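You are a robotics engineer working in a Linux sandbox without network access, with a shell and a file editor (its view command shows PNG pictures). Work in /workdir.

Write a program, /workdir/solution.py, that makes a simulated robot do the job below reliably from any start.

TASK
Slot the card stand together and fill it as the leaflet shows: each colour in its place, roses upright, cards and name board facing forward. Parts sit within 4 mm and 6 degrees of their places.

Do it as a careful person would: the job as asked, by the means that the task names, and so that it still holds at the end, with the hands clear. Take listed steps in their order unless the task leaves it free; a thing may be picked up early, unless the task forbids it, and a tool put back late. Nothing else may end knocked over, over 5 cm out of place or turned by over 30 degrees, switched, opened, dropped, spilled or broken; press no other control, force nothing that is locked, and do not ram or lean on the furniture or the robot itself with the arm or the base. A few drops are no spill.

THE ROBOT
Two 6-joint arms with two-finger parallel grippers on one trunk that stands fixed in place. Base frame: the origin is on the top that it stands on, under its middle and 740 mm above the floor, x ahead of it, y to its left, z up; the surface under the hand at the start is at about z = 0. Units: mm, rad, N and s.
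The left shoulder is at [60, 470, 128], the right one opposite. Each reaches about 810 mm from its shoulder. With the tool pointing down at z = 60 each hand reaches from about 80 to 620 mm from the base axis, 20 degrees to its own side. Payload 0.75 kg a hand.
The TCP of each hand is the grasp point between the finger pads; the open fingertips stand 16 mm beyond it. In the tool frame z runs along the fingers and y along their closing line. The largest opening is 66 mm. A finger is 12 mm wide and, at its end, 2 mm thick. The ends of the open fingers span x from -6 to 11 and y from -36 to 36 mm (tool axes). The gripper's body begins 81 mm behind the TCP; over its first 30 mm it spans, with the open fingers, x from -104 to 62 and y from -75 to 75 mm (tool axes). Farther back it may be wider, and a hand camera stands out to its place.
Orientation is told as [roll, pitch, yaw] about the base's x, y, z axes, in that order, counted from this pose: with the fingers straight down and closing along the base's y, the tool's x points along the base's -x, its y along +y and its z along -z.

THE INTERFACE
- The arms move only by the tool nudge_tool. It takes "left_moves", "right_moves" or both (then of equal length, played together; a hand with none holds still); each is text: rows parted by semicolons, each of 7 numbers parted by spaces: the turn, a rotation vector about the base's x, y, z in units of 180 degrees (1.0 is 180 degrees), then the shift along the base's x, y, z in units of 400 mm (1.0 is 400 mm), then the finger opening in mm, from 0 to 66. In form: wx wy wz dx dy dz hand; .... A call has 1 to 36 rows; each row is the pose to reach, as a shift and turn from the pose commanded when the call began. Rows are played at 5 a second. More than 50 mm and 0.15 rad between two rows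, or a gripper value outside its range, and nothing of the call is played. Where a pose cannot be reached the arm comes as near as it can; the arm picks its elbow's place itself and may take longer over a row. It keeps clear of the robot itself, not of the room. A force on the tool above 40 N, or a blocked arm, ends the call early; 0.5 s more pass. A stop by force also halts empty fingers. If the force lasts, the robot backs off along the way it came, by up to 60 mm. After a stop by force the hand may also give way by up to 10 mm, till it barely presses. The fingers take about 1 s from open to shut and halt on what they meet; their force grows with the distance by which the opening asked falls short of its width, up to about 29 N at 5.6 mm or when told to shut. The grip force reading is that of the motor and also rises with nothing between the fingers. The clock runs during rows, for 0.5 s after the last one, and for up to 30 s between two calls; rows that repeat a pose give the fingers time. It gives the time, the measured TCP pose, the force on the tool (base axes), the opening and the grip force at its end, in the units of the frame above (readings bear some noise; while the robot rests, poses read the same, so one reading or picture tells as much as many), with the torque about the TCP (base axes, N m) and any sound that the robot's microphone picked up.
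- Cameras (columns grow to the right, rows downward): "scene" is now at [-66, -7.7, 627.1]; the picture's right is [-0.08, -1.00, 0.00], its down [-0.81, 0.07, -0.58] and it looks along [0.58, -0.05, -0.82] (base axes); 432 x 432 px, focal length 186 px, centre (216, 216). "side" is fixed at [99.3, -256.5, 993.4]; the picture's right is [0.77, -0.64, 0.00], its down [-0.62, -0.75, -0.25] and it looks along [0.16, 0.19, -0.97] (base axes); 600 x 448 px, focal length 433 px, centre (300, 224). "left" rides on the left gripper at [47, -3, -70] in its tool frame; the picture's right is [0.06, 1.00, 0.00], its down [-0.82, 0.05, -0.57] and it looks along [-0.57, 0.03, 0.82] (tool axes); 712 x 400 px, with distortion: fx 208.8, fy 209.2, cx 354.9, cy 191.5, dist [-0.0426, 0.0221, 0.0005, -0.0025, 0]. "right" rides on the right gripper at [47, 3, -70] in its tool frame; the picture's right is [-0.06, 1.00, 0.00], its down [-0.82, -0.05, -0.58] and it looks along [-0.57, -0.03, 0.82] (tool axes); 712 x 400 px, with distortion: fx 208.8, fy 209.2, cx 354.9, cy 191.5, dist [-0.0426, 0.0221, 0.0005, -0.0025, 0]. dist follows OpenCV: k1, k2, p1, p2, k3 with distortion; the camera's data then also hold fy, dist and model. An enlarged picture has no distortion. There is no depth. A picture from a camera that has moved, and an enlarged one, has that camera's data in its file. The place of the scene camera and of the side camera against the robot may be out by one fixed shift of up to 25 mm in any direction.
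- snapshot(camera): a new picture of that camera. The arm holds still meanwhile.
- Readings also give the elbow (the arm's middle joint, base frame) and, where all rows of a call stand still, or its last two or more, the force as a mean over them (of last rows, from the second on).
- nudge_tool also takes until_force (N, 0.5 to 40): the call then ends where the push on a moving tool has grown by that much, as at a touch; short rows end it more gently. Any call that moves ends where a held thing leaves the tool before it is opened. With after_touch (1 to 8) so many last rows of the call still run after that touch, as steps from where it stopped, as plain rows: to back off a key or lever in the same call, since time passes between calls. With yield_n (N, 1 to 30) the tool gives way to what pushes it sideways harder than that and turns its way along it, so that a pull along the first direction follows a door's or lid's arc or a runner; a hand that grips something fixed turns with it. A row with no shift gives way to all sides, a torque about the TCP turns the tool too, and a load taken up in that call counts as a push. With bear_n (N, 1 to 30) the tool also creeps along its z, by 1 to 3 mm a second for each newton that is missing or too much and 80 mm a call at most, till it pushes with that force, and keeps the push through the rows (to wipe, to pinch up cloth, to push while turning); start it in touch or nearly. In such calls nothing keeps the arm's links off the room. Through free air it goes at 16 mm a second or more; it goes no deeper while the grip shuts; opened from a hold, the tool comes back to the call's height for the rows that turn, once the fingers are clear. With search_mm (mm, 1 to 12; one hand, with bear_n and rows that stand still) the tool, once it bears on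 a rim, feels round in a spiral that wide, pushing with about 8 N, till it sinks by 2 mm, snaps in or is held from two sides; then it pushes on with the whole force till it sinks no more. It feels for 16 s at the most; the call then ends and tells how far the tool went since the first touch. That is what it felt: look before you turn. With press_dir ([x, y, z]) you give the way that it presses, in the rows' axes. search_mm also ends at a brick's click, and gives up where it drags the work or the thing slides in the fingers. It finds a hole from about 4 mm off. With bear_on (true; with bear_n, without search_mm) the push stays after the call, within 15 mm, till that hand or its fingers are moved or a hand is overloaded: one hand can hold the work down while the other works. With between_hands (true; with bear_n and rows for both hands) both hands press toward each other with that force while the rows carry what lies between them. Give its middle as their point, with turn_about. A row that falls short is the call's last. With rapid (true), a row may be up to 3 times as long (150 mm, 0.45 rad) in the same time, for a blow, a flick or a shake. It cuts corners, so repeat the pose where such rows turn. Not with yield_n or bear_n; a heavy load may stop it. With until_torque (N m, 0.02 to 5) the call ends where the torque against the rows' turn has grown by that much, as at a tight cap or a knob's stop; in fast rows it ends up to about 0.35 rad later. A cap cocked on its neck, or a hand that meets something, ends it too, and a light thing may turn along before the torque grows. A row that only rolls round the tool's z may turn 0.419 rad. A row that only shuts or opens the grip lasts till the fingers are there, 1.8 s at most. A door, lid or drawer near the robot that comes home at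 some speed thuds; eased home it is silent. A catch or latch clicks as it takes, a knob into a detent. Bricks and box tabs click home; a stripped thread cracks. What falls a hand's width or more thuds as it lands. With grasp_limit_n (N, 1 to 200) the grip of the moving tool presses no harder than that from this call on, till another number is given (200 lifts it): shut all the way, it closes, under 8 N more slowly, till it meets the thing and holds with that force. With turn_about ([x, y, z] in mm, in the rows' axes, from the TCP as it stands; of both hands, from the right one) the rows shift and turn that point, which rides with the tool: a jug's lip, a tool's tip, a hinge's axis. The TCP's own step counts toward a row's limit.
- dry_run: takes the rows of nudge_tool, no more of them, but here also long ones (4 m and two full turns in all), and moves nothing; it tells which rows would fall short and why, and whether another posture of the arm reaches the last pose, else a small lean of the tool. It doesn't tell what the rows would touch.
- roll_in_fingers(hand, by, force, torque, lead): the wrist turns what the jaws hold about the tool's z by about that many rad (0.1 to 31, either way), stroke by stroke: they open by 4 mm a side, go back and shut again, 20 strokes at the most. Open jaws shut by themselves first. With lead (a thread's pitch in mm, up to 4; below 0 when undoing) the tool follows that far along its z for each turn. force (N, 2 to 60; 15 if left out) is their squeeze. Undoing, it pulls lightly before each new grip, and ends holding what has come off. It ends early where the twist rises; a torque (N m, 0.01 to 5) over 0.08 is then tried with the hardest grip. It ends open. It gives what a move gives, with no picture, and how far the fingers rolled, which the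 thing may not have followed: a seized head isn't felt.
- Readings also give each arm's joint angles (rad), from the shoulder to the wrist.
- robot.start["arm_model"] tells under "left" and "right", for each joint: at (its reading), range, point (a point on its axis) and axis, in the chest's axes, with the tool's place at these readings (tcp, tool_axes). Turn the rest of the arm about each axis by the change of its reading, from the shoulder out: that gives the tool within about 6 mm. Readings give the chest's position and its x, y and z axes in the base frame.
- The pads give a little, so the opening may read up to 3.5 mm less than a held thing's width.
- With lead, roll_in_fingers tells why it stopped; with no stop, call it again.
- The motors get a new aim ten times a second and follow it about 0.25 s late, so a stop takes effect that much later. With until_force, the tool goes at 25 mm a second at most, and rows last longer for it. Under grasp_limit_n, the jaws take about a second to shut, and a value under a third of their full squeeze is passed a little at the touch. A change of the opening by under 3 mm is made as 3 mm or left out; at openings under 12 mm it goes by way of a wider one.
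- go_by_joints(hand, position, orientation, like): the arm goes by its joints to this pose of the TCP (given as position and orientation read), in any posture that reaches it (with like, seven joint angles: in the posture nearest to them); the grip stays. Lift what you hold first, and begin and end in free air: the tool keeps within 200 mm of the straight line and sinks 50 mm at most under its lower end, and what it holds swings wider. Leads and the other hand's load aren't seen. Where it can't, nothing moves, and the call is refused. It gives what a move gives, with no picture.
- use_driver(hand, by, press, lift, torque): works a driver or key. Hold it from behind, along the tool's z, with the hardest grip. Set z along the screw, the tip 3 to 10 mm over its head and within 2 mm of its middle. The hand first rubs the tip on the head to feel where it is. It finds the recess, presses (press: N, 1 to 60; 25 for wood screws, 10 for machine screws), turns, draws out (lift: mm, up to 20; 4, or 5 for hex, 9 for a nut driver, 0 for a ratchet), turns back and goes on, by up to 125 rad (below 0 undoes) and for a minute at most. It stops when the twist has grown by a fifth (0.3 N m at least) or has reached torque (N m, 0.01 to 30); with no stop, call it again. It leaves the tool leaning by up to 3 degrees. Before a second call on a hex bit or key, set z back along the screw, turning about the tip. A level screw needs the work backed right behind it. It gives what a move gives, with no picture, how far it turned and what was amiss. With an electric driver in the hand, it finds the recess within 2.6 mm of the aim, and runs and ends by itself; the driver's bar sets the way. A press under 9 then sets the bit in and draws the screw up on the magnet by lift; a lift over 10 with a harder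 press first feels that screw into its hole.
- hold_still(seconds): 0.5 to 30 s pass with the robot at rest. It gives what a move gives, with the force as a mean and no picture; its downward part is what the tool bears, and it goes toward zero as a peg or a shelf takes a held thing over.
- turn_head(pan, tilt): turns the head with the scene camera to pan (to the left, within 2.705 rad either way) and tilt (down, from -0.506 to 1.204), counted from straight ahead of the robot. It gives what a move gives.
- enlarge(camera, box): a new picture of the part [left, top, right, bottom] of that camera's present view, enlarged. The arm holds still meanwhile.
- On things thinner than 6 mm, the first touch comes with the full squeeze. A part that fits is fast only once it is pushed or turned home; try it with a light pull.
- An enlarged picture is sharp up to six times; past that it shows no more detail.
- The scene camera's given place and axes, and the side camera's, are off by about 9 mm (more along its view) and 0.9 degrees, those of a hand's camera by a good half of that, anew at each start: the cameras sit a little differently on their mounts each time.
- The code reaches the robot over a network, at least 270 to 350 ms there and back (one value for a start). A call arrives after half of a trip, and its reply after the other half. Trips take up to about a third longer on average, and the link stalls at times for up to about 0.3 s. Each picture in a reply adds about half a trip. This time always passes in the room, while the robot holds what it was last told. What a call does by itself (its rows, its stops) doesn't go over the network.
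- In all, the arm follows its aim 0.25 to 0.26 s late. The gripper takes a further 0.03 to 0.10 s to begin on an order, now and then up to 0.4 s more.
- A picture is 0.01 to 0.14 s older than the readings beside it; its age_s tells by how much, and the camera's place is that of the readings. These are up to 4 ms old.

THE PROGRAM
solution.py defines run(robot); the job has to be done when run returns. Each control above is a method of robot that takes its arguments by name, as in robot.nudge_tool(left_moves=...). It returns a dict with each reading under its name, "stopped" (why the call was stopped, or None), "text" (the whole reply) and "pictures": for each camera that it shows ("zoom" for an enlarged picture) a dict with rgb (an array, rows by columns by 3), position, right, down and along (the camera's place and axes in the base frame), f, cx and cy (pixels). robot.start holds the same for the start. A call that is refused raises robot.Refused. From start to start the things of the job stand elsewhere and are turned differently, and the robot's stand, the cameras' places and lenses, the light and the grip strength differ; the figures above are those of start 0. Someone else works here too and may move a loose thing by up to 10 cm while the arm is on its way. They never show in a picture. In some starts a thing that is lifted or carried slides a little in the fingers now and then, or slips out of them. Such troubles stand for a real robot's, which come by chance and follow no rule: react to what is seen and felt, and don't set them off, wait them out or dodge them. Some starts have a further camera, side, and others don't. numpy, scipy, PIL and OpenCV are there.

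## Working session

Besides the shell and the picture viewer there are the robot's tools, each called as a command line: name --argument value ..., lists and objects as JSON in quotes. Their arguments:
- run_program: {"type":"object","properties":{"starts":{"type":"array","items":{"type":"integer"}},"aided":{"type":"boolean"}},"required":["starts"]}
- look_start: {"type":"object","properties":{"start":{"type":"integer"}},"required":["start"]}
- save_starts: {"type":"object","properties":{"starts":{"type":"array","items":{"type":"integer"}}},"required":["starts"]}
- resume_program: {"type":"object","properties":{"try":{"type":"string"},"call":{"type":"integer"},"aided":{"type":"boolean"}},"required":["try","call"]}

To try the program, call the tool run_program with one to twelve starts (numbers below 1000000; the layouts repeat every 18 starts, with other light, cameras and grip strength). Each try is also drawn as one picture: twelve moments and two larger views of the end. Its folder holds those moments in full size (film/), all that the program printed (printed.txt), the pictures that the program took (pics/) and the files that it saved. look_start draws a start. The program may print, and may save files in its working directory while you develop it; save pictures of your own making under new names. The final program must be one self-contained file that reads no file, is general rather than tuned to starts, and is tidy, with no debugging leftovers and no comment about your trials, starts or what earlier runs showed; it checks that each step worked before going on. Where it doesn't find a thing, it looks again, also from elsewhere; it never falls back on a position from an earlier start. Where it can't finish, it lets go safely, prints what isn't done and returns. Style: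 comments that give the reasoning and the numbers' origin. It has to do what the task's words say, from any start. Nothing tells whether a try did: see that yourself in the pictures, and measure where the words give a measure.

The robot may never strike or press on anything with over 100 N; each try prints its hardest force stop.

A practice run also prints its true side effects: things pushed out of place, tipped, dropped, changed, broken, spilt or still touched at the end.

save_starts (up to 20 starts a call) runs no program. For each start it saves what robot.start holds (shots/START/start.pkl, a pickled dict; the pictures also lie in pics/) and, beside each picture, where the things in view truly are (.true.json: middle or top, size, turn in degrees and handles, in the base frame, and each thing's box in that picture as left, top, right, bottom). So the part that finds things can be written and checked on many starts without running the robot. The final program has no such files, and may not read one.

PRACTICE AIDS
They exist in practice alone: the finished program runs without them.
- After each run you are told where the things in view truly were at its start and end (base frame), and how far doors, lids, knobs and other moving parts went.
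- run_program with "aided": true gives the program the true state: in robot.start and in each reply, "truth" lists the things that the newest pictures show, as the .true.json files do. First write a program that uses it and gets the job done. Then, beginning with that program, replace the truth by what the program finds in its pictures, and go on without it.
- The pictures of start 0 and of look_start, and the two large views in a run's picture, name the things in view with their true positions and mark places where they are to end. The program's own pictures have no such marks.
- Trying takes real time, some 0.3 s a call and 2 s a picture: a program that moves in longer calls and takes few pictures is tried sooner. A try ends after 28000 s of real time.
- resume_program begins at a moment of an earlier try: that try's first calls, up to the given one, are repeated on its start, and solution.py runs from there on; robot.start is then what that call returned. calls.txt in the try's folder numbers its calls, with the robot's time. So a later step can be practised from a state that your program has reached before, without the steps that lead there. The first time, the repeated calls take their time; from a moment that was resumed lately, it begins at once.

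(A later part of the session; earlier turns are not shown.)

```bash
cd /workdir/runs/015_start4; grep -v "try \|print\|  plan" log.txt | sed 's/  */ /g' | cut -c1-260 | head -120
```

```text
 fit 1 fingers finger 0.72/11 finger 0.72/11
 fit 3 cal base 1.00/38 card b 0.98/63 green 0.92/28 pink 0.92/29 blue 0.95/31 yellow 0.85/24 red 0.91/25 purple 0.93/22 panel 1.00/23 panel 0.85/27 panel 0.94/24 board 0.00/1 back r 0.75/6 ledge 1.00/33 finger 0.69/20 finger 0.72/22
 fit 4 fingers finger 0.72/11 finger 0.72/11
 fit 6 cal base 0.99/43 card b 0.96/45 green 0.99/23 pink 0.96/25 blue 0.99/24 yellow 1.00/20 red 0.95/23 purple 1.00/23 panel 0.94/32 panel 0.87/15 panel 0.89/35 back r 0.64/2 ledge 1.00/4 ledge 1.00/34 finger 0.68/19 finger 0.70/20
 fit 7 fingers finger 0.72/11 finger 0.63/11
 fit 9 cal base 1.00/75 card b 0.98/20 green 0.96/8 panel 1.00/18 panel 0.88/39 panel 0.96/26 board 0.77/13 name b 0.95/10 back r 1.00/11 ledge 0.94/16 ledge 1.00/36 ledge 0.95/43 finger 0.69/20 finger 0.66/21
left [-0.21 0.32 0.24 -1.35 0.09 1.71] [ 0.39 -0.52 0.42 -0.1 -0.43 -0.05] [ 2.82 -1.97 -1.03 0.08 0.65 -0.05]
 fit 10 fingers finger 0.70/11 finger 0.70/11
 fit 12 cal base 0.83/43 panel 0.81/16 panel 0.74/11 panel 0.67/3 board 1.00/29 name b 0.91/38 back r 0.88/32 ledge 1.00/76 ledge 0.98/89 ledge 1.00/49 finger 0.72/24 finger 0.73/23
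 fit 13 fingers finger 0.64/11 finger 0.70/11
 fit 15 cal base 0.87/49 card b 1.00/1 panel 0.72/25 panel 0.83/10 panel 0.86/7 board 0.89/32 name b 0.86/33 back r 0.96/32 ledge 1.00/81 ledge 0.93/85 ledge 1.00/48 finger 0.69/24 finger 0.73/23
 fit 16 fingers finger 0.60/11 finger 0.70/11
 fit 18 cal base 0.97/75 card b 0.95/28 green 0.84/10 pink 0.77/11 blue 1.00/7 yellow 1.00/6 red 0.90/7 purple 0.64/7 panel 0.72/25 panel 0.88/10 panel 0.50/6 board 0.80/5 name b 0.85/17 back r 1.00/15 finger 0.64/21 finger 0.69/20
right [ 0.81 -0.07 -0.34 -2.14 -1.03 1.76] [-1.16 -1.3 -0.67 0.01 0.28 0.2 ] [-2.44 -0.02 3.08 -0.11 0.07 -0.52]
dict_values([np.float64(-3.199138300829289), np.float64(-2.6751712082578347), np.float64(-1.2693633951883547), np.float64(-2.957205823961969), np.float64(-2.235790528857776), np.float64(-0.5489407274455405), np.float64(4.603310784755703)])
fronts [np.float64(12.905527383471076), np.float64(3.1310329452373438)]
===== left panel l 0.6 20/62/-10 24.755418942
 fit 20 pre panel 0.75/27 panel 0.91/150 panel 0.89/126
 dip across [1.17 1.08] along [-3.72 -3.67] joints [ 0.81 3.79 6.5 -0.51 -6.04 -1.19] way [-1 1 1 -1 -1 1] sag [ -0.93 -13.13 -5.43 1.12 -4.82 -1.91]
 dip across [0.76 0.86] along [-1.02 -0.98] joints [ 0.93 3.99 -3.08 -0.79 0.33 -2.5 ] way [-1 1 1 -1 -1 1] sag [ -0.12 -9.34 1.07 0.61 -10.86 -3.11]
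 dip across [0.72 0.71] along [-0.15 -0.19] joints [-1.46 3.31 -5.52 1.37 3.3 -1.8 ] way [-1 1 1 -1 -1 1] sag [ 0.53 -6.54 -1.08 0.06 -10.63 -4.85]
 fit 21 at panel 0.84/12 panel 0.85/67 panel 0.66/49
 grasp miss [ 0.1 0.93 0.26 -0.04 0.15 0. ]
 width 5.2
 fit 22 held panel 0.84/68
 in hand [-0.56 -0.07 -0.68 0.34 -0.34 -0.18] 5.0
 watch 10 [0.89 1.31]
 fit 25 above panel 0.60/127 base 0.90/50
 misses [-0.12 -0.35 38.41 0.16 -0.35 38.31] tilt [-0.04 0.6 -0.12] in hand [-0.23 0.08 0.07 -0.18 -0.23 -0.02] base [256. 2.57 -74.47] F [ 1.5 -5.6 -0.7] 5.0
 dip across [0.05 0.12] along [-1.76 -1.48] joints [-1.93 8.66 -7.43 2.54 7.33 -2.09] way [ 1 1 1 1 -1 -1] sag [ 1.97 -15.4 10.47 -1.53 -22.98 -6.82]
 dip across [0.19 0.22] along [-2.38 -1.96] joints [-2.28 5.1 -0.01 3.63 -1.76 -1. ] way [ 1 1 1 1 -1 -1] sag [ 1.97 -15.4 10.47 -1.53 -22.98 -6.82]
 dip across [1.09 0.32] along [-0.06 -0.46] joints [ 1.83 3.52 -4.7 -3.14 2.47 -2.3 ] way [ 1 1 1 1 -1 -1] sag [ -0.31 -10.3 10.46 2.1 -24.74 -7.83]
 dip across [1.13 0.78] along [-0.21 0.08] joints [-2.96 -2.23 3.77 2.28 -2.41 1.47] way [ 1 1 1 1 -1 -1] sag [ 0.98 -7.83 7.17 -0.1 -23.01 -9.44]
 dip across [0.3 0.34] along [0.75 0.48] joints [ 0.55 -0.67 -1.29 -2.21 1.35 2.19] way [ 1 1 1 1 -1 -1] sag [ -1.1 -9.4 9.81 1.5 -24.7 -8.41]
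 dip across [1.12 0.9 ] along [-0.49 -0.21] joints [ 0.72 0.15 1.16 2.25 -0.46 3.2 ] way [ 1 1 1 1 -1 -1] sag [ -0.72 -9.86 8.9 -0.05 -23.75 -6.87]
 fit 28 hover panel 0.58/149 base 0.83/46
 misses [ 1.79 -0.98 16.85 1.38 -0.98 16.62] tilt [-0.09 -0.18 0.17] in hand [-0.19 0.08 0.07 -0.21 -0.2 -0.02] base [255.99 2.63 -74.47] F [ 0.5 -0.9 1.8] 5.0
 dip across [0.75 0.7 ] along [-0.48 -0.3 ] joints [ 0.47 -1.8 4.24 1.43 -3.29 -0.11] way [ 1 1 1 1 -1 -1] sag [ -0.72 -9.86 8.9 -0.05 -23.75 -6.87]
 dip across [0.83 0.98] along [0.64 1.08] joints [-1.36 3.5 -8.21 3.06 6.88 -0.05] way [ 1 1 1 1 -1 -1] sag [ -0.25 -11.66 13.14 1.38 -27.04 -6.98]
 dip across [0.2 0.31] along [1.03 0.23] joints [ 3.3 -2.66 1.43 -6.33 -2.42 6.94] way [ 1 1 1 1 -1 -1] sag [ -1.2 -9.21 7.39 3.52 -22.22 -7.01]
 dip across [0.99 0.84] along [-0.1 0.08] joints [-2.49 2.19 -3.27 1.3 2.22 -4.2 ] way [ 1 1 1 1 -1 -1] sag [ 1.11 -11.07 8.39 -0.91 -23.92 -2.16]
 dip across [1.19 1.15] along [-0.56 -0.1 ] joints [-0.41 -2.31 4.96 3.64 -2.22 -1.68] way [ 1 1 1 1 -1 -1] sag [ -0.63 -9.54 6.1 -0. -22.37 -5.1 ]
 fit 31 hover panel 0.61/148 base 0.84/45
 misses [ 2.01 -0.61 16.96 2.08 -0.61 16.6 ] tilt [-0.15 -0.15 -0.03] in hand [-0.18 0.07 0.08 -0.2 -0.19 -0.02] base [256.02 2.68 -74.47] F [ 0.5 -0.8 2. ] 5.0
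 dip across [0.62 0.49] along [-0.05 0.08] joints [ 0.48 1.18 -1.8 0.93 2.07 3.61] way [ 1 1 1 1 -1 -1] sag [ -0.63 -9.54 6.1 -0. -22.37 -5.1 ]
 dip across [0.41 0.34] along [-1.26 -0.8 ] joints [-1.42 -2.31 7.42 3.63 -8.37 -9.07] way [ 1 1 1 1 -1 -1] sag [ -0.16 -8.36 4.31 0.93 -20.3 -1.49]
 dip across [0.39 0.35] along [0.15 0.28] joints [-0.21 2.18 -4.03 1.02 4.85 -3.69] way [ 1 1 1 1 -1 -1] sag [ -1.15 -9.98 9.5 3.47 -26.16 -7.84]
 dip across [0.51 0.42] along [0.7 0.28] joints [ 2.9 -3.19 2.98 -3.3 -3.74 7.33] way [ 1 1 1 1 -1 -1] sag [ -1.3 -8.46 6.67 4.18 -22.76 -10.42]
 dip across [1.54 1.57] along [ 0.29 -0.13] joints [-1.6 0.37 -1.13 -3.18 3.53 -0.91] way [ 1 1 1 1 -1 -1] sag [ 0.73 -10.69 8.76 1.87 -25.38 -5.29]
 fit 34 hover panel 0.58/142 base 0.85/48
 misses [ 1.58 1.29 16.13 1.59 1.29 16.54] tilt [ 0.17 -0.18 -0. ] in hand [-0.19 0.07 0.11 -0.19 -0.2 -0.02] base [256.03 2.73 -74.47] F [ 0.7 -0.7 2.2] 5.0
 fit 37 gate13 panel 0.59/147 base 0.80/44
 misses [-0.03 0.77 11.22 1.2 0.76 10.97] tilt [-0.1 0.13 -0.5 ] in hand [-0.25 0.06 0.32 0.02 -0.4 0.31] base [256.04 2.78 -74.46] F [-0.4 0.1 4. ] 5.0
 fit 40 done panel 0.69/159 base 0.88/55
PLACED left panel attempts 1 [-0.35 0.01 -0.17 -0.6 0.02 0.2 ] (np.float64(0.6886914980965888), np.float64(159.48809523809524))
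===== right panel l 2.5 -5/40/-30 27.377953855
 fit 42 pre green 0.00/3 yellow 0.89/21 panel 0.91/45 panel 0.86/110
 dip across [0.35 0.32] along [-1.6 -1.69] joints [-0.94 4.46 -1.5 -0.12 2.43 1.51] way [-1 1 1 -1 -1 1] sag [ 1.88 -11.91 5.62 -8.85 -18.77 2.79]
 dip across [1.57 1.55] along [0.65 0.84] joints [ 1.26 -0.64 -0.7 6.22 2.24 0.39] way [-1 1 1 -1 -1 1] sag [ 0.94 -7.45 4.12 -8.97 -16.34 4.3 ]
 dip across [2.49 2.54] along [2.13 2.2 ] joints [-2.74 -1.1 -9.01 1.14 5.77 -5.24] way [-1 1 1 -1 -1 1] sag [ 1.82 -7.9 3.63 -4.61 -14.77 4.57]
 dip across [1.06 1.07] along [-1.31 -1.28] joints [ 0.17 0.99 3.6 1.01 -3.34 1.32] way [-1 1 1 -1 -1 1] sag [ -0.1 -8.67 -2.68 -3.81 -10.73 0.9 ]
 dip across [0.97 0.99] along [-1.07 -1.31] joints [ 3.22 0.29 6.84 -6.59 -4.63 6.52] way [-1 1 1 -1 -1 1] sag [ 0.02 -7.98 -0.16 -3.11 -13.07 1.83]
 fit 43 at green 0.00/0 yellow 0.25/1 panel 0.97/16 panel 0.81/52
 grasp miss [-1.51 1.56 -0.27 0.15 0.28 0. ]
 dip across [0.45 0.47] along [-0.78 -0.95] joints [ 1.79 1.38 2.69 -4.48 -2.22 2.26] way [-1 1 1 -1 -1 1] sag [ 0.02 -7.98 -0.16 -3.11 -13.07 1.83]
 fit 44 at green 0.00/0 yellow 0.00/1 panel 1.00/14 panel 0.87/53
 grasp miss [-0.82 0.93 -0.15 0.08 0.22 0.04]
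 width 4.8
 fit 45 held panel 0.73/54
 in hand [ 0.91 0.08 -1.05 0.05 -0.03 -0.09] 4.8
 watch 9 [1.03 1.3 ]
 fit 48 above panel 0.59/109 base 0.88/43 panel 1.00/2
 misses [ 4.28 -2.59 36.58 6.23 -2.6 36.01] tilt [-0.23 -0.05 -0.8 ] in hand [ 0.02 -0.03 -0.39 -0.06 -0.11 -0.07] base [255.8 3.14 -74.31] F [-0.5 8.6 -0.7] 4.8
 dip across [2.31 2.67] along [5.28 6.03] joints [-2.03 -5.57 -6.26 6.26 -0.48 0.1 ] way [ 1 -1 1 -1 -1 -1] sag [ 0.79 -17.01 9.01 3.09 -8.66 -8.45]
 dip across [0.83 0.22] along [ 0.78 -0.32] joints [ 2.78 0.28 -4.09 -7.74 1.32 -3.09] way [ 1 -1 1 -1 -1 -1] sag [ -1.23 -22.58 2.74 9.35 -9.14 -8.34]
 dip across [1.16 1.73] along [-1.69 -2.4 ] joints [ 0.18 4.39 -3.42 -5.62 4.89 -4.46] way [ 1 1 1 -1 -1 -1] sag [ -1.23 -22.58 2.74 9.35 -9.14 -8.34]
 dip across [0.38 1.11] along [ 0.15 -0.01] joints [ 1.09 -0.57 0.47 -0.85 -3.31 7.29] way [ 1 1 1 -1 -1 -1] sag [ -1.05 -18.19 -0.67 3.73 -4.24 -12.8 ]
 dip across [0.62 0.82] along [-4.04 -3.52] joints [-0.41 11.87 -8.78 2.97 5.79 0.24] way [ 1 1 1 -1 -1 -1] sag [ -0.28 -18.59 -0.34 3.13 -6.56 -7.7 ]
 dip across [0.59 0.6 ] along [-1.37 -1.23] joints [-1.4 3.07 -1.18 0.81 0.56 -2.71] way [ 1 1 1 -1 -1 -1] sag [ -0.57 -10.28 -6.49 5.21 -2.51 -7.53]
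 dip across [0.39 0.48] along [0.57 0.42] joints [ 1.11 0.34 -2.66 -0.97 1.13 4.1 ] way [ 1 1 1 -1 -1 -1] sag [-1.56 -8.13 -7.32 5.78 -2.11 -9.43]
 fit 51 hover panel 0.56/121 base 0.90/30 panel 1.00/2
 misses [ 0.61 -0.13 16.1 0.11 -0.13 16.24] tilt [ 0.06 -0.04 0.2 ] in hand [-0.01 -0.05 -0.4 -0.05 -0.17 -0.05] base [255.92 3.17 -74.32] F [ 0.7 -3.1 1.2] 4.8
 dip across [0.63 0.19] along [0.19 0.46] joints [-0.53 -3.98 7.23 1.95 -3.67 1.56] way [ 1 1 1 -1 -1 -1] sag [-1.56 -8.13 -7.32 5.78 -2.11 -9.43]
 dip across [1.8 1.72] along [3.1 2.28] joints [ 3.69 -2.66 -5.92 -5.08 -0.95 3.26] way [ 1 1 1 -1 -1 -1] sag [ -2.09 -12.12 -0.09 7.73 -5.78 -7.87]
 dip across [0.66 0.45] along [1.96 2.55] joints [-1.24 -0.99 -4.12 4.13 5.25 -6.86] way [ 1 1 1 -1 -1 -1] sag [ 0.49 -13.97 -4.24 4.17 -6.45 -5.59]
 dip across [1.25 1.48] along [0.87 0.57] joints [-1.34 -0.9 -1.43 -1.94 0.06 5.26] way [ 1 1 1 -1 -1 -1] sag [ -0.38 -14.66 -7.12 7.06 -2.78 -10.39]
 dip across [0.83 0.87] along [-1.16 -0.9 ] joints [-0.77 1.36 1.5 1.46 1.78 -0.21] way [ 1 1 1 -1 -1 -1] sag [ -1.32 -15.29 -8.12 5.71 -2.74 -6.7 ]
 fit 54 hover panel 0.58/118 base 0.89/31 panel 1.00/2
 misses [ 1.13 -0.08 17.75 1.07 -0.08 17.61] tilt [-0.06 -0.25 0.03] in hand [-0.03 -0.06 -0.37 -0.01 -0.22 -0.06] base [256.02 3.14 -74.32] F [ 0.3 -4.3 0.8] 4.8
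 dip across [0.98 0.83] along [-2.6 -2.38] joints [ 0.52 -5.22 18.88 1.61 -13.33 -4.67] way [ 1 1 1 -1 -1 -1] sag [ -1.32 -15.29 -8.12 5.71 -2.74 -6.7 ]
 dip across [0.77 0.43] along [7.99 7.38] joints [ 1.21 -1.81 -23.71 -4.36 20.9 9.71] way [ 1 1 1 -1 -1 -1] sag [ -0.8 -20.51 10.76 7.32 -16.06 -11.37]
 dip across [0.46 0.38] along [-2.67 -2.46] joints [-0.45 0.83 7.52 1.3 -5.28 -2.84] way [ 1 1 1 -1 -1 -1] sag [ 0.05 -21.78 -5.84 4.27 -1.43 -4.57]
 dip across [1.04 0.85] along [-5.88 -5.41] joints [-0.78 6.1 8.31 2.7 -6.18 -2.68] way [ 1 1 1 -1 -1 -1] sag [ -0.27 -21.2 -0.58 5.18 -5.13 -6.56]
 dip across [0.96 0.88] along [-0.53 -0.6 ] joints [ 1.09 7.58 -12.76 -0.54 5.38 3.54] way [ 1 1 1 -1 -1 -1] sag [ -0.81 -16.93 5.24 7.07 -9.46 -8.44]
 fit 57 hover panel 0.57/118 base 0.90/32 panel 1.00/2
 misses [-0.29 -0.47 17.14 -0.28 -0.47 17.21] tilt [ 0.03 -0.1 -0. ] in hand [-0.04 -0.07 -0.36 0. -0.22 -0.06] base [256.07 3.18 -74.32] F [ 1. -3.8 2.3] 4.8
 fit 60 gate13 panel 0.58/118 base 0.89/30 panel 1.00/2
 misses [ 0.32 -0.23 10.63 0.29 -0.23 9.99] tilt [-0.26 -0.2 0.01] in hand [ 0.02 -0.07 -0.33 -0.02 0.02 0.04] base [256.15 3.14 -74.36] F [ 0.5 -0.5 2.8] 4.8
 fit 63 done panel 0.77/164 base 0.76/33 panel 1.00/2
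PLACED right panel attempts 1 [ 0.27 -0.22 0.45 -0.33 -0.15 -0.1 ] (np.float64(0.7732543536089712), np.float64(164.16071428571428))
===== back rail r 0.1 0/26/10 30.367059804
 fit 65 pre board 0.91/54 name b 0.97/9 back r 1.00/14 ledge 0.91/58
 dip across [0.95 0.95] along [2.06 2.23] joints [ 0.06 -2.09 -4.64 -6.01 5.02 3.95] way [ 1 1 1 1 -1 -1] sag [ 3.89 -3.74 9.39 1.18 -30.88 3. ]
 dip across [0.19 0.2 ] along [-1.97 -2. ] joints [-0.05 6.36 -3.18 2.34 1.33 -2.27] way [ 1 1 1 1 -1 -1] sag [ 3.95 -5.83 4.75 -4.83 -25.86 6.96]
 dip across [0.54 0.52] along [0.62 0.48] joints [-1.42 -1.61 0.98 4.49 1.76 -3.97] way [ 1 1 1 1 -1 -1] sag [ 3.92 -1.38 2.52 -3.2 -24.93 5.37]
 fit 66 at board 1.00/8 name b 1.00/3 back r 0.89/7 ledge 0.92/11
 grasp miss [ 0.21 -0.78 0.64 0.11 0.32 0.09]
 width 4.8
 fit 67 held back r 0.86/7
 in hand [-0.52 -0.01 -0.96 0.05 -0.4 0.16] 4.8
 watch 7 [0.79 1.3 ]
 fit 70 above back r 0.81/79 base 0.81/36 panel 0.87/116 panel 0.76/124
 misses [-4.22 3. 51.99 -4.22 2.74 53.37] tilt [ 0.13 -0.57 -0.1 ] in hand [-0.22 -0.11 -0.43 0.37 0.34 -0.08] base [256.03 3.08 -74.55] F [-3.2 -5.6 -1.9] 4.8
 dip across [1.45 1.34] along [5.91 5.49] joints [-1. -9.25 -2.51 -2.26 5.2 3.47] way [ 1 -1 1 1 -1 -1] sag [ 2.47 -22.63 30.91 -3.41 -36.02 -0.38]
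 dip across [0.81 0.49] along [-0.14 -0.37] joints [-1.92 -0.09 1.2 1.86 -1.64 0.75] way [ 1 -1 1 1 -1 -1] sag [ 1.47 -31.88 28.4 -5.68 -30.81 3.09]
 dip across [0.68 0.65] along [0.53 0.81] joints [ 1.19 5.72 -12.51 -1.03 8.55 4.4 ] way [ 1 -1 1 1 -1 -1] sag [ 1.47 -31.88 28.4 -5.68 -30.81 3.09]
 dip across [1.05 1.03] along [-1.53 -2.03] joints [-4.13 -2.73 11.16 5.28 -8.19 -4.37] way [ 1 -1 1 1 -1 -1] sag [ 2.66 -26.16 15.89 -6.71 -22.26 7.49]
 dip across [0.35 0.46] along [-0.98 -0.68] joints [ 1.12 1.95 -0.88 -0.93 0.94 2.12] way [ 1 -1 1 1 -1 -1] sag [ -0.23 -28.07 23.71 -3.01 -27.99 4.43]
 dip across [0.34 0.56] along [0.94 0.82] joints [ 0.2 0.85 -4.35 -0.35 2. -2.09] way [ 1 -1 1 1 -1 -1] sag [ 0.55 -26.7 23.09 -3.67 -27.34 5.91]
 dip across [0.89 0.74] along [0.38 0.13] joints [ 0.4 -2.14 3.12 2.23 -1.3 -0.66] way [ 1 -1 1 1 -1 -1] sag [ 0.69 -26.11 20.04 -3.91 -25.94 4.45]
```

```bash
cd /workdir; wc -l dev/p*.py dev/h_dev.py; cat dev/p1_geom.py dev/p2_parts.py
```

```text
  244 dev/p1_geom.py
   85 dev/p2_parts.py
  398 dev/p3_vision.py
  270 dev/p4_arm.py
  287 dev/p5_plan.py
  205 dev/p6_find.py
  339 dev/p7_job.py
   10 dev/plot.py
   41 dev/h_dev.py
 1879 total
import functools
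import itertools
from dataclasses import dataclass

import cv2
import numpy as np
from scipy.optimize import linear_sum_assignment
from scipy.sparse.csgraph import dijkstra
from scipy.spatial.transform import Rotation

cv2.setNumThreads(1)
DEG = np.pi / 180
UP = np.array([0.0, 0, 1])
HALF_TURN = np.diag([-1.0, -1, 1, 1])


# ----------------------------------------------------------------------------
# Poses (4 x 4 matrices, mm)
# ----------------------------------------------------------------------------

def turn(vector):
    return cv2.Rodrigues(np.asarray(vector, float))[0]


def turn_vector(matrix):
    return Rotation.from_matrix(matrix[:3, :3]).as_rotvec()


def pose(place=(0, 0, 0), rotation=(0, 0, 0)):
    """The pose with this place and rotation (a matrix or a rotation vector)."""
    out = np.eye(4)
    out[:3, :3] = rotation if np.ndim(rotation) == 2 else turn(rotation)
    out[:3, 3] = place
    return out


def flat(x, y, yaw, z=0.0):
    return pose((x, y, z), (0, 0, yaw))


def inv(p):
    return pose(-p[:3, :3].T @ p[:3, 3], p[:3, :3].T)


def apply(p, points):
    return np.asarray(points, float) @ p[:3, :3].T + p[:3, 3]


def carried(poses, pieces):
    """Pieces (m, 8, 3) at each of n poses: (n, m, 8, 3)."""
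    return pieces @ np.swapaxes(poses[:, None, :3, :3], -1, -2) + poses[:, None, None, :3, 3]


def shifted(p, shift):
    return pose(shift) @ p


def backed(tool, far):
    """A tool pose drawn back along its fingers."""
    return tool @ pose((0, 0, -far))


def twist(p):
    return np.r_[p[:3, 3], turn_vector(p)]


def adjoint(p):
    """Carries a small shift and turn from a pose's own axes into those it is given in."""
    out = np.zeros((6, 6))
    x, y, z = p[:3, 3]
    out[:3, :3] = out[3:, 3:] = p[:3, :3]
    out[:3, 3:] = np.array([[0, -z, y], [z, 0, -x], [-y, x, 0]]) @ p[:3, :3]
    return out


def yaw_of(p):
    return np.arctan2(p[1, 0], p[0, 0])


def unit(v):
    return v / np.maximum(np.linalg.norm(v, axis=-1, keepdims=True), 1e-9)


def between(a, b, share):
    """The pose that lies this share of the way from a to b."""
    step = turn_vector(b[:3, :3] @ a[:3, :3].T)
    return pose(a[:3, 3] + share * (b[:3, 3] - a[:3, 3]), turn(share * step) @ a[:3, :3])


# ----------------------------------------------------------------------------
# Shapes: unions of convex six-sided pieces
# ----------------------------------------------------------------------------

CORNER_BITS = np.array(list(itertools.product((0, 1), repeat=3)))
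PIECE_EDGES = [(a, a | bit) for a in range(8) for bit in (1, 2, 4) if not a & bit]


def taper(low, high, z0, z1):
    """A piece with the section low = (x0, x1, y0, y1) at z0 and high at z1."""
    return np.array([[(low, high)[k][i], (low, high)[k][2 + j], (z0, z1)[k]]
                     for i, j, k in CORNER_BITS], float)


def box(x0, x1, y0, y1, z0, z1):
    return taper((x0, x1, y0, y1), (x0, x1, y0, y1), z0, z1)


def planes_of(piece):
    """Outward normals and offsets of the six sides."""
    planes = []
    for axis, end in itertools.product(range(3), (0, 1)):
        side = piece[CORNER_BITS[:, axis] == end]
        normal = unit(np.cross(side[3] - side[0], side[2] - side[1]))
        normal *= np.sign(normal @ (side.mean(0) - piece.mean(0)))
        planes.append([*normal, normal @ side.mean(0)])
    return np.array(planes)


def carve(block, cuts):
    """The boxes that are left of a block when the cuts are taken out of it."""
    left = [tuple(block)]
    for cut in cuts:
        rests = []
        for rest in left:
            rest = list(rest)
            if any(cut[i] >= rest[i + 1] or cut[i + 1] <= rest[i] for i in (0, 2, 4)):
                rests.append(rest)
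                continue
            for i in (4, 2, 0):
                if cut[i] > rest[i]:
                    rests.append(rest[:i + 1] + [cut[i]] + rest[i + 2:])
                    rest[i] = cut[i]
                if cut[i + 1] < rest[i + 1]:
                    rests.append(rest[:i] + [cut[i + 1]] + rest[i + 1:])
                    rest[i + 1] = cut[i + 1]
        left = rests
    return [box(*rest) for rest in left]


class Shape:
    """The edges are what pictures are fitted to, the solid what the arms keep clear of,
    and the plain pieces are where the shape's own colour shows."""

    def __init__(self, pieces, hollows=(), outline=True):
        self.pieces = np.array(pieces)
        self.planes = np.array([planes_of(piece) for piece in pieces])
        self.low = self.pieces.min((0, 1))
        self.high = self.pieces.max((0, 1))
        self.corners = box(*np.c_[self.low, self.high].ravel())
        self.hull = planes_of(self.corners)[None]
        self.hollows = np.reshape(hollows, (-1, 3, 2))
        self.solid = self.plain = self.pieces
        self.edges = self.find_edges() if outline else np.zeros((0, 2, 3))

    def distance(self, points):
        """How far points lie outside (never too much), below 0 inside."""
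        heights = points @ self.planes[..., :3].reshape(-1, 3).T - self.planes[..., 3].ravel()
        return heights.reshape(len(points), -1, 6).max(2).min(1)

    def find_edges(self):
        """The creases of the union: stretches of the pieces' edges round which
        the solid fills neither half of a small ring nor all of it."""
        ring = (np.arange(16) + 0.5) * np.pi / 8
        lines = {}
        for piece in self.pieces:
            for a, b in piece[PIECE_EDGES]:
                along = unit(b - a)
                across = unit(np.cross(along, np.eye(3)[np.argmin(abs(along))]))
                circle = 0.1 * (np.outer(np.cos(ring), across) + np.outer(np.sin(ring), np.cross(along, across)))
                foot = a - (a @ along) * along
                marks = np.unique(np.clip(self.pieces.reshape(-1, 3) @ along, a @ along, b @ along).round(2))
                for start, end in zip(marks, marks[1:]):
                    filled = (self.distance(foot + (start + end) / 2 * along + circle) < 1e-6).sum()
                    if filled not in (8, 16):
                        lines.setdefault(tuple(np.r_[foot, along].round(3) + 0.0), []).append([start, end])
        edges = []
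        for line, spans in lines.items():
            joined = []
            for start, end in sorted(spans):
                if joined and start <= joined[-1][1] + 0.01:
                    joined[-1][1] = max(end, joined[-1][1])
                else:
                    joined.append([start, end])
            edges += [line[:3] + np.outer(span, line[3:]) for span in joined if span[1] - span[0] > 2]
        return np.array(edges)

    def cast(self, origin, rays):
        """Where rays from one origin first meet the shape: their length factors
        (inf for a miss) and the normals there."""
        reach = np.full(len(rays), np.inf)
        normals = np.zeros((len(rays), 3))
        within = ((origin >= self.low) & (origin <= self.high)).all()
        near = np.flatnonzero(np.isfinite(enter(self.hull, origin, rays)[0][:, 0]) | within)
        if len(near):
            lengths, sides = enter(self.planes, origin, rays[near])
            first = lengths.argmin(1)
            rows = np.arange(len(near))
            reach[near] = lengths[rows, first]
            normals[near] = self.planes[first, sides[rows, first], :3]
        return reach, normals


def enter(planes, origin, rays):
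    """For each ray and convex piece: where it goes in, and through which side."""
    slopes = (rays @ planes[..., :3].reshape(-1, 3).T).reshape(len(rays), -1, 6)
    slopes[slopes == 0] = 1e-12
    crossings = (planes[..., 3] - planes[..., :3] @ origin) / slopes
    inward = np.where(slopes < 0, crossings, -np.inf)
    first = inward.max(2)
    last = np.where(slopes > 0, crossings, np.inf).min(2)
    return np.where((first <= last) & (first > 0), first, np.inf), inward.argmax(2)


def slotted(width, depth, height, slots=(), notches=()):
    """A block on its bottom centre. Slots (x, y, length, width, depth) are cut
    from above, notches (x, width, depth) from below and right across."""
    cuts = [(x - a / 2, x + a / 2, y - b / 2, y + b / 2, height - d, height + 1) for x, y, a, b, d in slots]
    under = [(x - a / 2, x + a / 2, -depth, depth, -1, d) for x, a, d in notches]
    shape = Shape(carve((-width / 2, width / 2, -depth / 2, depth / 2, 0, height), cuts + under), cuts)
    shape.solid = shape.corners[None]
    return shape


def gaps(a, b):
    """How far apart convex pieces a[i] and b[i] are at the least, by the best separating axis."""
    edges = [piece[:, [4, 2, 1]] - piece[:, :1] for piece in (a, b)]
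    fans = edges + [piece[:, [3, 5, 6]] - piece[:, 7:] for piece in (a, b)]
    axes = [np.cross(fan, np.roll(fan, 1, 1)) for fan in fans]
    axes.append(np.cross(edges[0][:, :, None], edges[1][:, None]).reshape(-1, 9, 3))
    axes = np.swapaxes(unit(np.concatenate(axes, 1) + 1e-6 * UP), 1, 2)
    a, b = a @ axes, b @ axes
    return np.maximum(b.min(1) - a.max(1), a.min(1) - b.max(1)).max(1)


def clearance(moving, fixed, most=45.0):
    """For pieces (n, m, 8, 3), the gap to the nearest of the fixed pieces: (n, m)."""
    out = np.full(moving.shape[:2], most)
    low, high = moving.min(2)[:, :, None], moving.max(2)[:, :, None]
    for first in range(0, len(moving), 40):
        rows = slice(first, first + 40)
        apart = np.maximum(low[rows] - fixed.max(1), fixed.min(1) - high[rows]).max(-1)
        n, m, k = np.nonzero(apart < most)
        np.minimum.at(out[rows], (n, m), np.maximum(gaps(moving[rows][n, m], fixed[k]), apart[n, m, k]))
    return out


# ----------------------------------------------------------------------------
# The kit. Sizes are measured from close-up pictures of the parts. Every part has
# its origin at its bottom centre and the stand's axes: x to the right as seen
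# from the front, y from the front to the back, z up.
# ----------------------------------------------------------------------------

PANEL_X = 70.0      # the panels, and all notches that take them, are at +-70
JOINT = 6.8         # width of a slot or notch for a 6 mm board
CARD_X = 50.2       # middles of the two card slots of a ledge
CARD_DEPTH = 18.0
BASE_TOP = 19.0
PANEL_FOOT = 6.0    # floor of the base's slots


def stepped_panel():
    """The side panel as columns (front, back, height); posts have a 1 mm bevel."""
    seats = [(-62.4, -55.6, 20), (-49.6, -22.8, 24), (-17.0, 9.8, 54), (15.6, 42.4, 84), (51.0, 57.8, 102)]
    posts = [(-70, -62.4, 32), (-55.6, -49.6, 32), (-22.8, -17.0, 62), (9.8, 15.6, 92),
             (42.4, 51.0, 118), (57.8, 70, 118)]
    pieces = [box(-3, 3, a, b, 0, top) for a, b, top in seats]
    for a, b, top in posts:
        pieces.append(box(-3, 3, a, b, 0, top - 1))
        pieces.append(taper((-3, 3, a, b), (-2, 2, a + 1, b - 1), top - 1, top))
    shape = Shape(pieces)
    shape.solid = np.array([box(-3, 3, a, b, 0, top) for a, b, top in seats + posts])
    return shape


def notches(depth):
    return [(x, JOINT, depth) for x in (-PANEL_X, PANEL_X)]


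BASE = slotted(224, 162, BASE_TOP, [(x, 0, JOINT, 142, BASE_TOP - PANEL_FOOT) for x in (-PANEL_X, PANEL_X)])
PANEL = stepped_panel()
RAIL = slotted(208, 6, 40, notches=notches(14))
BOARD = slotted(208, 6, 32, notches=notches(6))
LEDGE = slotted(208, 26, 30, [(x, 0, 92.4, 4.4, CARD_DEPTH) for x in (-CARD_X, CARD_X)], notches(7))
CARD = slotted(90, 3, 90)
CARD.plain = np.array([box(-43, 43, -1, 1, 78, 88), box(-43, -36, -1, 1, 50, 78), box(36, 43, -1, 1, 50, 78)])

# The three blocks in which the parts stand ready.
PANEL_BLOCK = slotted(72, 160, 16, [(x, 0, 7.5, 144, 11) for x in (-22, 22)])
BOARD_BLOCK = slotted(110, 68, 13, [(0, y, 112, 7.5, 8) for y in (-21, 21)])
CARD_BLOCK = slotted(212, 148, 20, [(x, y, 94, 4.4, 15) for x in (-54, 54) for y in (-60, 0, 60)])

# The leaflet, on the middle of its lower edge; it leans back on a foot.
LEAFLET = Shape([taper((-210, 210, 0, 2), (-210, 210, 134, 136), 0, 265)])
LEAFLET.plain = np.array([taper((-205, 205, 2, 3), (-205, 205, 10, 11), 4, 20)])
LEAFLET.solid = np.array([taper((-210, 210, 0, 193), (-210, 210, 134, 140), 0, 265)])

# Colours (RGB) of faces that look up, in a picture in which the table has TABLE.
TABLE = np.array([125.0, 150, 175])
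PALE_WOOD, DARK_WOOD, TEAL, BLACK = (180, 160, 122), (147, 118, 82), (55, 125, 125), (30, 31, 34)
PAPER = (225, 232, 236)
CARD_COLOURS = {"purple": (128, 108, 185), "red": (165, 60, 62), "blue": (100, 145, 205),
                "green": (90, 132, 85), "pink": (195, 130, 150), "yellow": (200, 172, 70)}

# A finger in tool axes, its inner face at y = 0: a wedge whose 10 x 1.6 mm end lies
# 16 mm beyond the TCP. Slopes are from the outlines in the hand cameras' pictures.
TIP_Z = 16.0
TIP = np.array([3.6, 0, TIP_Z])
WIDEST = 66.0


def finger_section(up):
    return -1.4 - 0.37 * up, 8.6 + 0.19 * up, 0.1 * up, 1.6 + 0.47 * up


FINGER_WEDGE = taper(finger_section(48), finger_section(0), TIP_Z - 48, TIP_Z)
FINGER_ROOT = [taper((-28, 28, 6.5, 27), finger_section(48), -48, TIP_Z - 48), box(-26, 28, 6.5, 27, -81, -48)]
FINGERS = {side: Shape([FINGER_WEDGE * [1, side, 1]]) for side in (1, -1)}
FINGER_ROOTS = {side: Shape([piece * [1, side, 1] for piece in FINGER_ROOT], outline=False) for side in (1, -1)}
# Behind the fingers: their rail, the camera housings on either side, and the wrist.
PALM = Shape([box(-38, 32, -75, 75, -122, -81), box(-120, -38, -26, 26, -140, -81),
              box(32, 62, -20, 20, -122, -81), box(-45, 40, -38, 38, -225, -122)], outline=False)
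FOREARM = Shape([box(-30, 30, -32, 32, -35, 320)], outline=False)
UPPER_ARM = Shape([box(-25, 40, -42, 42, 0, 320)], outline=False)


def hand_pieces(width):
    """Both fingers at this opening, and the palm, in tool axes."""
    fingers = [np.r_[FINGERS[side].solid, FINGER_ROOTS[side].solid] + (0, side * width / 2, 0) for side in (1, -1)]
    return np.concatenate(fingers + [PALM.solid])
```

```bash
cd /workdir; cat dev/p4_arm.py
```

```text
# ----------------------------------------------------------------------------
# Arms. Link lengths are those of robot.start["arm_model"]. The readings are off by
# fixed errors (of the arm's mount and of each joint's zero), which the fit learns.
# ----------------------------------------------------------------------------

SHOULDER = np.array([60.0, 470, 128])
# For each joint: the step to it from the one before, and its axis.
JOINTS = [((0, 0, 0), 2), ((0, 0, 0), 1), ((60, 0, 300), 1), ((0, 0, 0), 2), ((0, 0, 300), 1), ((0, 0, 0), 2)]
UPPER, LOWER, WRIST = np.hypot(60, 300), 300.0, 200.0
ZERO_DOUBT = (1.6, 0.6, 0.6, 3.5, 2.0, 2.2)     # degrees; the wrist is off by most
# Within the joints' ranges, and clear of a straight elbow or wrist.
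JOINT_LOW = np.array([-2.6, -1.5, 0.33, -1.9, 0.25, -3.0])
JOINT_HIGH = np.array([2.6, 1.17, 2.85, 1.9, 2.15, 3.0])
DOWN = np.diag([-1.0, 1, -1])       # the tool's axes at roll = pitch = yaw = 0
# Friction holds a joint this far (rad) behind its command, whichever way it goes.
DEAD_BAND = np.array([3, 11, 6, 4, 5, 4]) / 1000
LEVERS = np.array([500, 500, 400, 200, 250, 120])   # mm that the hand or its load goes for a radian


def link_poses(angles):
    """Each joint's pose against the one before; angles may be a stack of postures."""
    angles = np.asarray(angles, float)
    links = np.zeros(angles.shape + (4, 4)) + np.eye(4)
    for joint, (step, axis) in enumerate(JOINTS):
        i, j = (axis + 1) % 3, (axis + 2) % 3
        link = links[..., joint, :, :]
        link[..., i, i] = link[..., j, j] = np.cos(angles[..., joint])
        link[..., j, i] = np.sin(angles[..., joint])
        link[..., i, j] = -link[..., j, i]
        link[..., :3, 3] = step
    return links


def chain_poses(mount, angles):
    """Poses of the six links and of the tool."""
    links = np.moveaxis(link_poses(angles), -3, 0)
    return list(itertools.accumulate([mount, *links, pose((0, 0, WRIST))], np.matmul))[1:]


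def joint_angles(mount, tools):
    """The elbow-up posture for each tool pose; out of reach, the elbow comes out straight."""
    local = inv(mount) @ tools
    wrist = local[..., :3, 3] - WRIST * local[..., :3, 2]
    far = np.linalg.norm(wrist, axis=-1)
    lean = np.arctan2(np.hypot(wrist[..., 0], wrist[..., 1]), wrist[..., 2])
    at_shoulder, at_wrist = (np.arccos(np.clip((a * a + far ** 2 - b * b) / (2 * a * far), -1, 1))
                             for a, b in ((UPPER, LOWER), (LOWER, UPPER)))
    angles = np.zeros(far.shape + (6,))
    angles[..., 0] = np.arctan2(wrist[..., 1], wrist[..., 0])
    angles[..., 1] = lean - at_shoulder - np.arctan2(60, 300)
    angles[..., 2] = lean + at_wrist - angles[..., 1]
    rest = np.swapaxes(chain_poses(np.eye(4), angles)[2][..., :3, :3], -1, -2) @ local[..., :3, :3]
    angles[..., 3] = np.arctan2(rest[..., 1, 2], rest[..., 0, 2])
    angles[..., 4] = np.arccos(np.clip(rest[..., 2, 2], -1, 1))
    angles[..., 5] = np.arctan2(rest[..., 2, 1], -rest[..., 2, 0])
    return angles


def slack(angles):
    """How far (rad) a posture is inside the limits."""
    return np.minimum(angles - JOINT_LOW, JOINT_HIGH - angles).min(-1)


def camera_pose(picture):
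    axes = Rotation.from_matrix(np.c_[picture["right"], picture["down"], picture["along"]]).as_matrix()
    return pose(picture["position"], axes)


class Stopped(Exception):
    """A move was cut short by a force on the tool."""


class Arm:
    def __init__(self, model, name, start):
        self.model, self.name = model, name
        self.side = 1 if name == "left" else -1
        self.shoulder = pose(SHOULDER * [1, self.side, 1])
        self.mount = parent = model.add(Frame("mount", None, self.shoulder), spread(2.5, (0.4, 0.4, 0.8)))
        self.links, self.zeros = [], []
        for (_, axis), doubt in zip(JOINTS, ZERO_DOUBT):
            self.links.append(model.add(Frame("link", parent, np.eye(4))))
            parent = model.add(Frame("zero", self.links[-1], np.eye(4)), spread(0, doubt), free=[3 + axis])
            self.zeros.append(parent)
        flange = model.add(Frame("flange", parent, pose((0, 0, WRIST))))
        self.hand = model.add(Frame("hand", flange, np.eye(4)), self.WOBBLE)
        self.aim = self.tool_reading(start)
        self.lens = inv(self.aim) @ camera_pose(start["pictures"][name])
        self.camera = model.add(Frame(name, self.hand, self.lens), spread(4, 0.5))
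        self.fingers = [model.add(Frame("finger", self.hand, np.eye(4), FINGERS[side])) for side in (1, -1)]
        for finger, side in zip(self.fingers, (1, -1)):
            model.add(Frame("root", finger, np.eye(4), FINGER_ROOTS[side]))
        for parent, shape in ((self.hand, PALM), (self.zeros[3], FOREARM), (self.zeros[1], UPPER_ARM)):
            model.add(Frame("arm", parent, np.eye(4), shape))
        self.angles = joint_angles(self.shoulder, self.aim)
        # The rows count from the commanded pose, which no reading tells: it is kept here.
        self.aim[:3, :3] = DOWN
        self.wanted = self.angles           # the posture that the last command was to give
        self.way = np.zeros(6)              # the way in which each joint went last
        self.sag = np.zeros(6)              # by how much the command has to make up for gravity
        self.opening = WIDEST
        self.held = None
        self.read(start)

    WOBBLE = spread(0.35, 0.08)     # what the fixed errors leave unexplained

    def tool_reading(self, reply):
        axes = Rotation.from_euler("xyz", reply[self.name + "_orientation"]).as_matrix()
        return pose(reply[self.name + "_position"], axes @ DOWN)

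    def set_tool(self, reading):
        before = chain_poses(self.shoulder, self.angles)[-1]
        moved = np.linalg.norm(twist(inv(before) @ reading) * [1, 1, 1, 200, 200, 200])
        self.model.fade(self.hand, np.exp(-(moved + 1) / 150), self.WOBBLE)
        self.angles = joint_angles(self.shoulder, reading)
        self.set_links(self.angles)

    def set_links(self, angles):
        for link, local in zip(self.links, link_poses(angles)):
            link.local = local

    def read(self, reply):
        self.set_tool(self.tool_reading(reply))
        self.width = reply[self.name + "_width"]
        self.force = np.array(reply[self.name + "_force"], float)
        for finger, side in zip(self.fingers, (1, -1)):
            finger.local = pose((0, side * self.width / 2, 0))

    @property
    def zero_errors(self):
        return np.array([turn_vector(zero.local)[axis] for zero, (_, axis) in zip(self.zeros, JOINTS)])

    def posture(self, tools):
        """The joint readings at which the tool truly has these poses."""
        return joint_angles(self.mount.world, tools @ inv(self.hand.local)) - self.zero_errors

    def chain(self, angles):
        """Where the links and the tool truly are at these joint readings."""
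        poses = chain_poses(self.mount.world, angles + self.zero_errors)
        return poses[:-1] + [poses[-1] @ self.hand.local]

    def command(self, angles):
        """The pose to ask for so that the joints go on to these readings."""
        step = angles - self.wanted
        self.way = np.where(abs(step) > 3e-4, np.sign(step), self.way)
        self.wanted = angles
        return chain_poses(self.shoulder, angles + self.sag + self.way * DEAD_BAND)[-1]

    def learn_sag(self, share):
        """After a move through free air, what the joints fall short by is put down to gravity."""
        self.sag = np.clip(self.sag + share * (self.wanted - self.angles), -0.06, 0.06)

    def rows(self, aims):
        """The text for nudge_tool that leads through these commanded poses."""
        steps = [np.r_[turn_vector(aim[:3, :3] @ self.aim[:3, :3].T) / np.pi, (aim - self.aim)[:3, 3] / 400]
                 for aim in aims]
        return ";".join(" ".join(f"{value:.6f}" for value in step) + f" {self.opening:.1f}" for step in steps)

    def bulk(self, postures, width, load=None):
        """The pieces of forearm, hand and load at each posture."""
        poses = self.chain(postures)
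        hand = hand_pieces(width) if load is None else np.r_[hand_pieces(width), load]
        return np.concatenate([carried(poses[3], FOREARM.solid), carried(poses[-1], hand)], 1)

    @property
    def load(self):
        return None if self.held is None else apply(self.held.local, self.held.shape.solid)


def spaced(first, last, step, turn_step):
    """Poses from after the first to the last, in even steps of at most this size."""
    way = twist(inv(first) @ last)
    count = int(np.ceil(max(np.linalg.norm(way[:3]) / step, np.linalg.norm(way[3:]) / turn_step, 1e-6)))
    return [between(first, last, (k + 1) / count) for k in range(count)]


class Cell:
    """The robot with its cameras, and the model that is kept in step with it."""

    def __init__(self, robot):
        self.robot, self.model = robot, Model()
        start = robot.start
        self.left, self.right = self.arms = [Arm(self.model, name, start) for name in ("left", "right")]
        self.scene = self.model.add(Frame("scene", None, camera_pose(start["pictures"]["scene"])),
                                    spread((13, 13, 20), 0.8))
        self.lenses = {camera: View(start["pictures"][camera.name], camera)
                       for camera in (self.scene, self.left.camera, self.right.camera)}
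        self.gains = {camera: view.gain() for camera, view in self.lenses.items()}

    def other(self, arm):
        return self.arms[arm is self.left]

    def play(self, arm, aims):
        """Send commanded poses, with rows put in between where they are far apart."""
        aims = [step for before, aim in zip([arm.aim] + aims, aims) for step in spaced(before, aim, 45, 0.14)]
        # 20 rows turn by less than half a turn, so the rotation vectors never wrap.
        for first in range(0, len(aims), 20):
            batch = aims[first:first + 20]
            reply = self.robot.nudge_tool(**{arm.name + "_moves": arm.rows(batch)})
            arm.aim = batch[-1]
            for each in self.arms:
                each.read(reply)
            if reply["stopped"]:
                say('STOPPED', reply['text'])  #DEV
                arm.wanted, arm.way = arm.angles, np.zeros(6)
                arm.aim = arm.command(arm.angles)
                raise Stopped(reply["stopped"])

    def follow(self, arm, postures):
        self.play(arm, [arm.command(angles) for angles in postures])

    def travel(self, arm, path):
        """Go from posture to posture, easing in and out so that the soft joints keep to the way."""
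        postures = []
        for first, last in zip(path, path[1:]):
            count = int(np.linalg.norm((last - first) * LEVERS) / 30) + 3
            postures += [first + (last - first) * (1 - np.cos(np.pi * (k + 1) / count)) / 2 for k in range(count)]
        self.follow(arm, postures)
        arm.learn_sag(0.8)

    def line(self, arm, goal, step=12):
        """Move the tool straight to a true pose."""
        self.follow(arm, arm.posture(np.array(spaced(arm.chain(arm.wanted)[-1], goal, step, 0.1))))

    def slide(self, arm, shift, step=12):
        """Shift the tool from where it was last sent."""
        self.line(arm, shifted(arm.chain(arm.wanted)[-1], shift), step)

    def grip(self, arm, opening):
        arm.opening = opening
        self.play(arm, [arm.aim] * 2)

    def dip(self, arm, goal, back):
        """Draw back by a vector, then come in to a goal. Coming in the same way each time
        leaves the joints' friction in the same state, so what is missed once can be made
        up for the next time. Joints that this would hardly move are drawn back further."""
        far = np.linalg.norm(back)
        rests = np.r_[np.arange(far, 6, -5), 4, 2, 0]
        way_in = arm.posture(np.array([shifted(goal, back * rest / far) for rest in rests]))
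        travel = way_in[-1] - way_in[0]
        further = np.where(travel < -1e-3, 1, -1) * np.maximum(DEAD_BAND - abs(travel), 0)
        way_in += np.outer(np.clip(2 * rests / far - 1, 0, 1), further)
        way_out = np.linspace(arm.wanted, way_in[0], 4)[1:]
        self.follow(arm, [*way_out, *way_in])

    def settle(self, arm, goal, back, points, tolerance, tries=5):
        """Dip until points of the tool are as near to their goals as the tolerance (mm) asks:
        one figure across the dip and one along it."""
        for count in range(tries):
            self.dip(arm, goal, back)
            misses = apply(goal, points) - apply(arm.hand.world, points)
            along = misses @ unit(back)
            across = np.linalg.norm(misses - np.outer(along, unit(back)), axis=1)
            say('  dip across', across, 'along', along, 'joints', (arm.wanted - arm.angles) * 1000, 'way', arm.way.astype(int), 'sag', arm.sag * 1000)  #DEV
            if count == tries - 1 or (across.max() < tolerance[0] and abs(along).max() < tolerance[1]):
                return across.max()
            arm.learn_sag(1 if count == 0 else 0.7)

    def picture(self, camera, points=None):
        """An enlarged picture that shows these points, or else the whole view."""
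        lens = self.lenses[camera]
        corner, size = (np.zeros(2), lens.size) if points is None else lens.window(points)
        reply = self.robot.enlarge(camera=camera.name, box=[int(round(edge)) for edge in (*corner, *corner + size)])
        picture = reply["pictures"]["zoom"]
        for arm in self.arms:
            if camera is arm.camera:
                # The arm creeps between readings; the picture tells where it was by then.
                arm.set_tool(camera_pose(picture) @ inv(arm.lens))
        return View(picture, camera, self.gains[camera])
```

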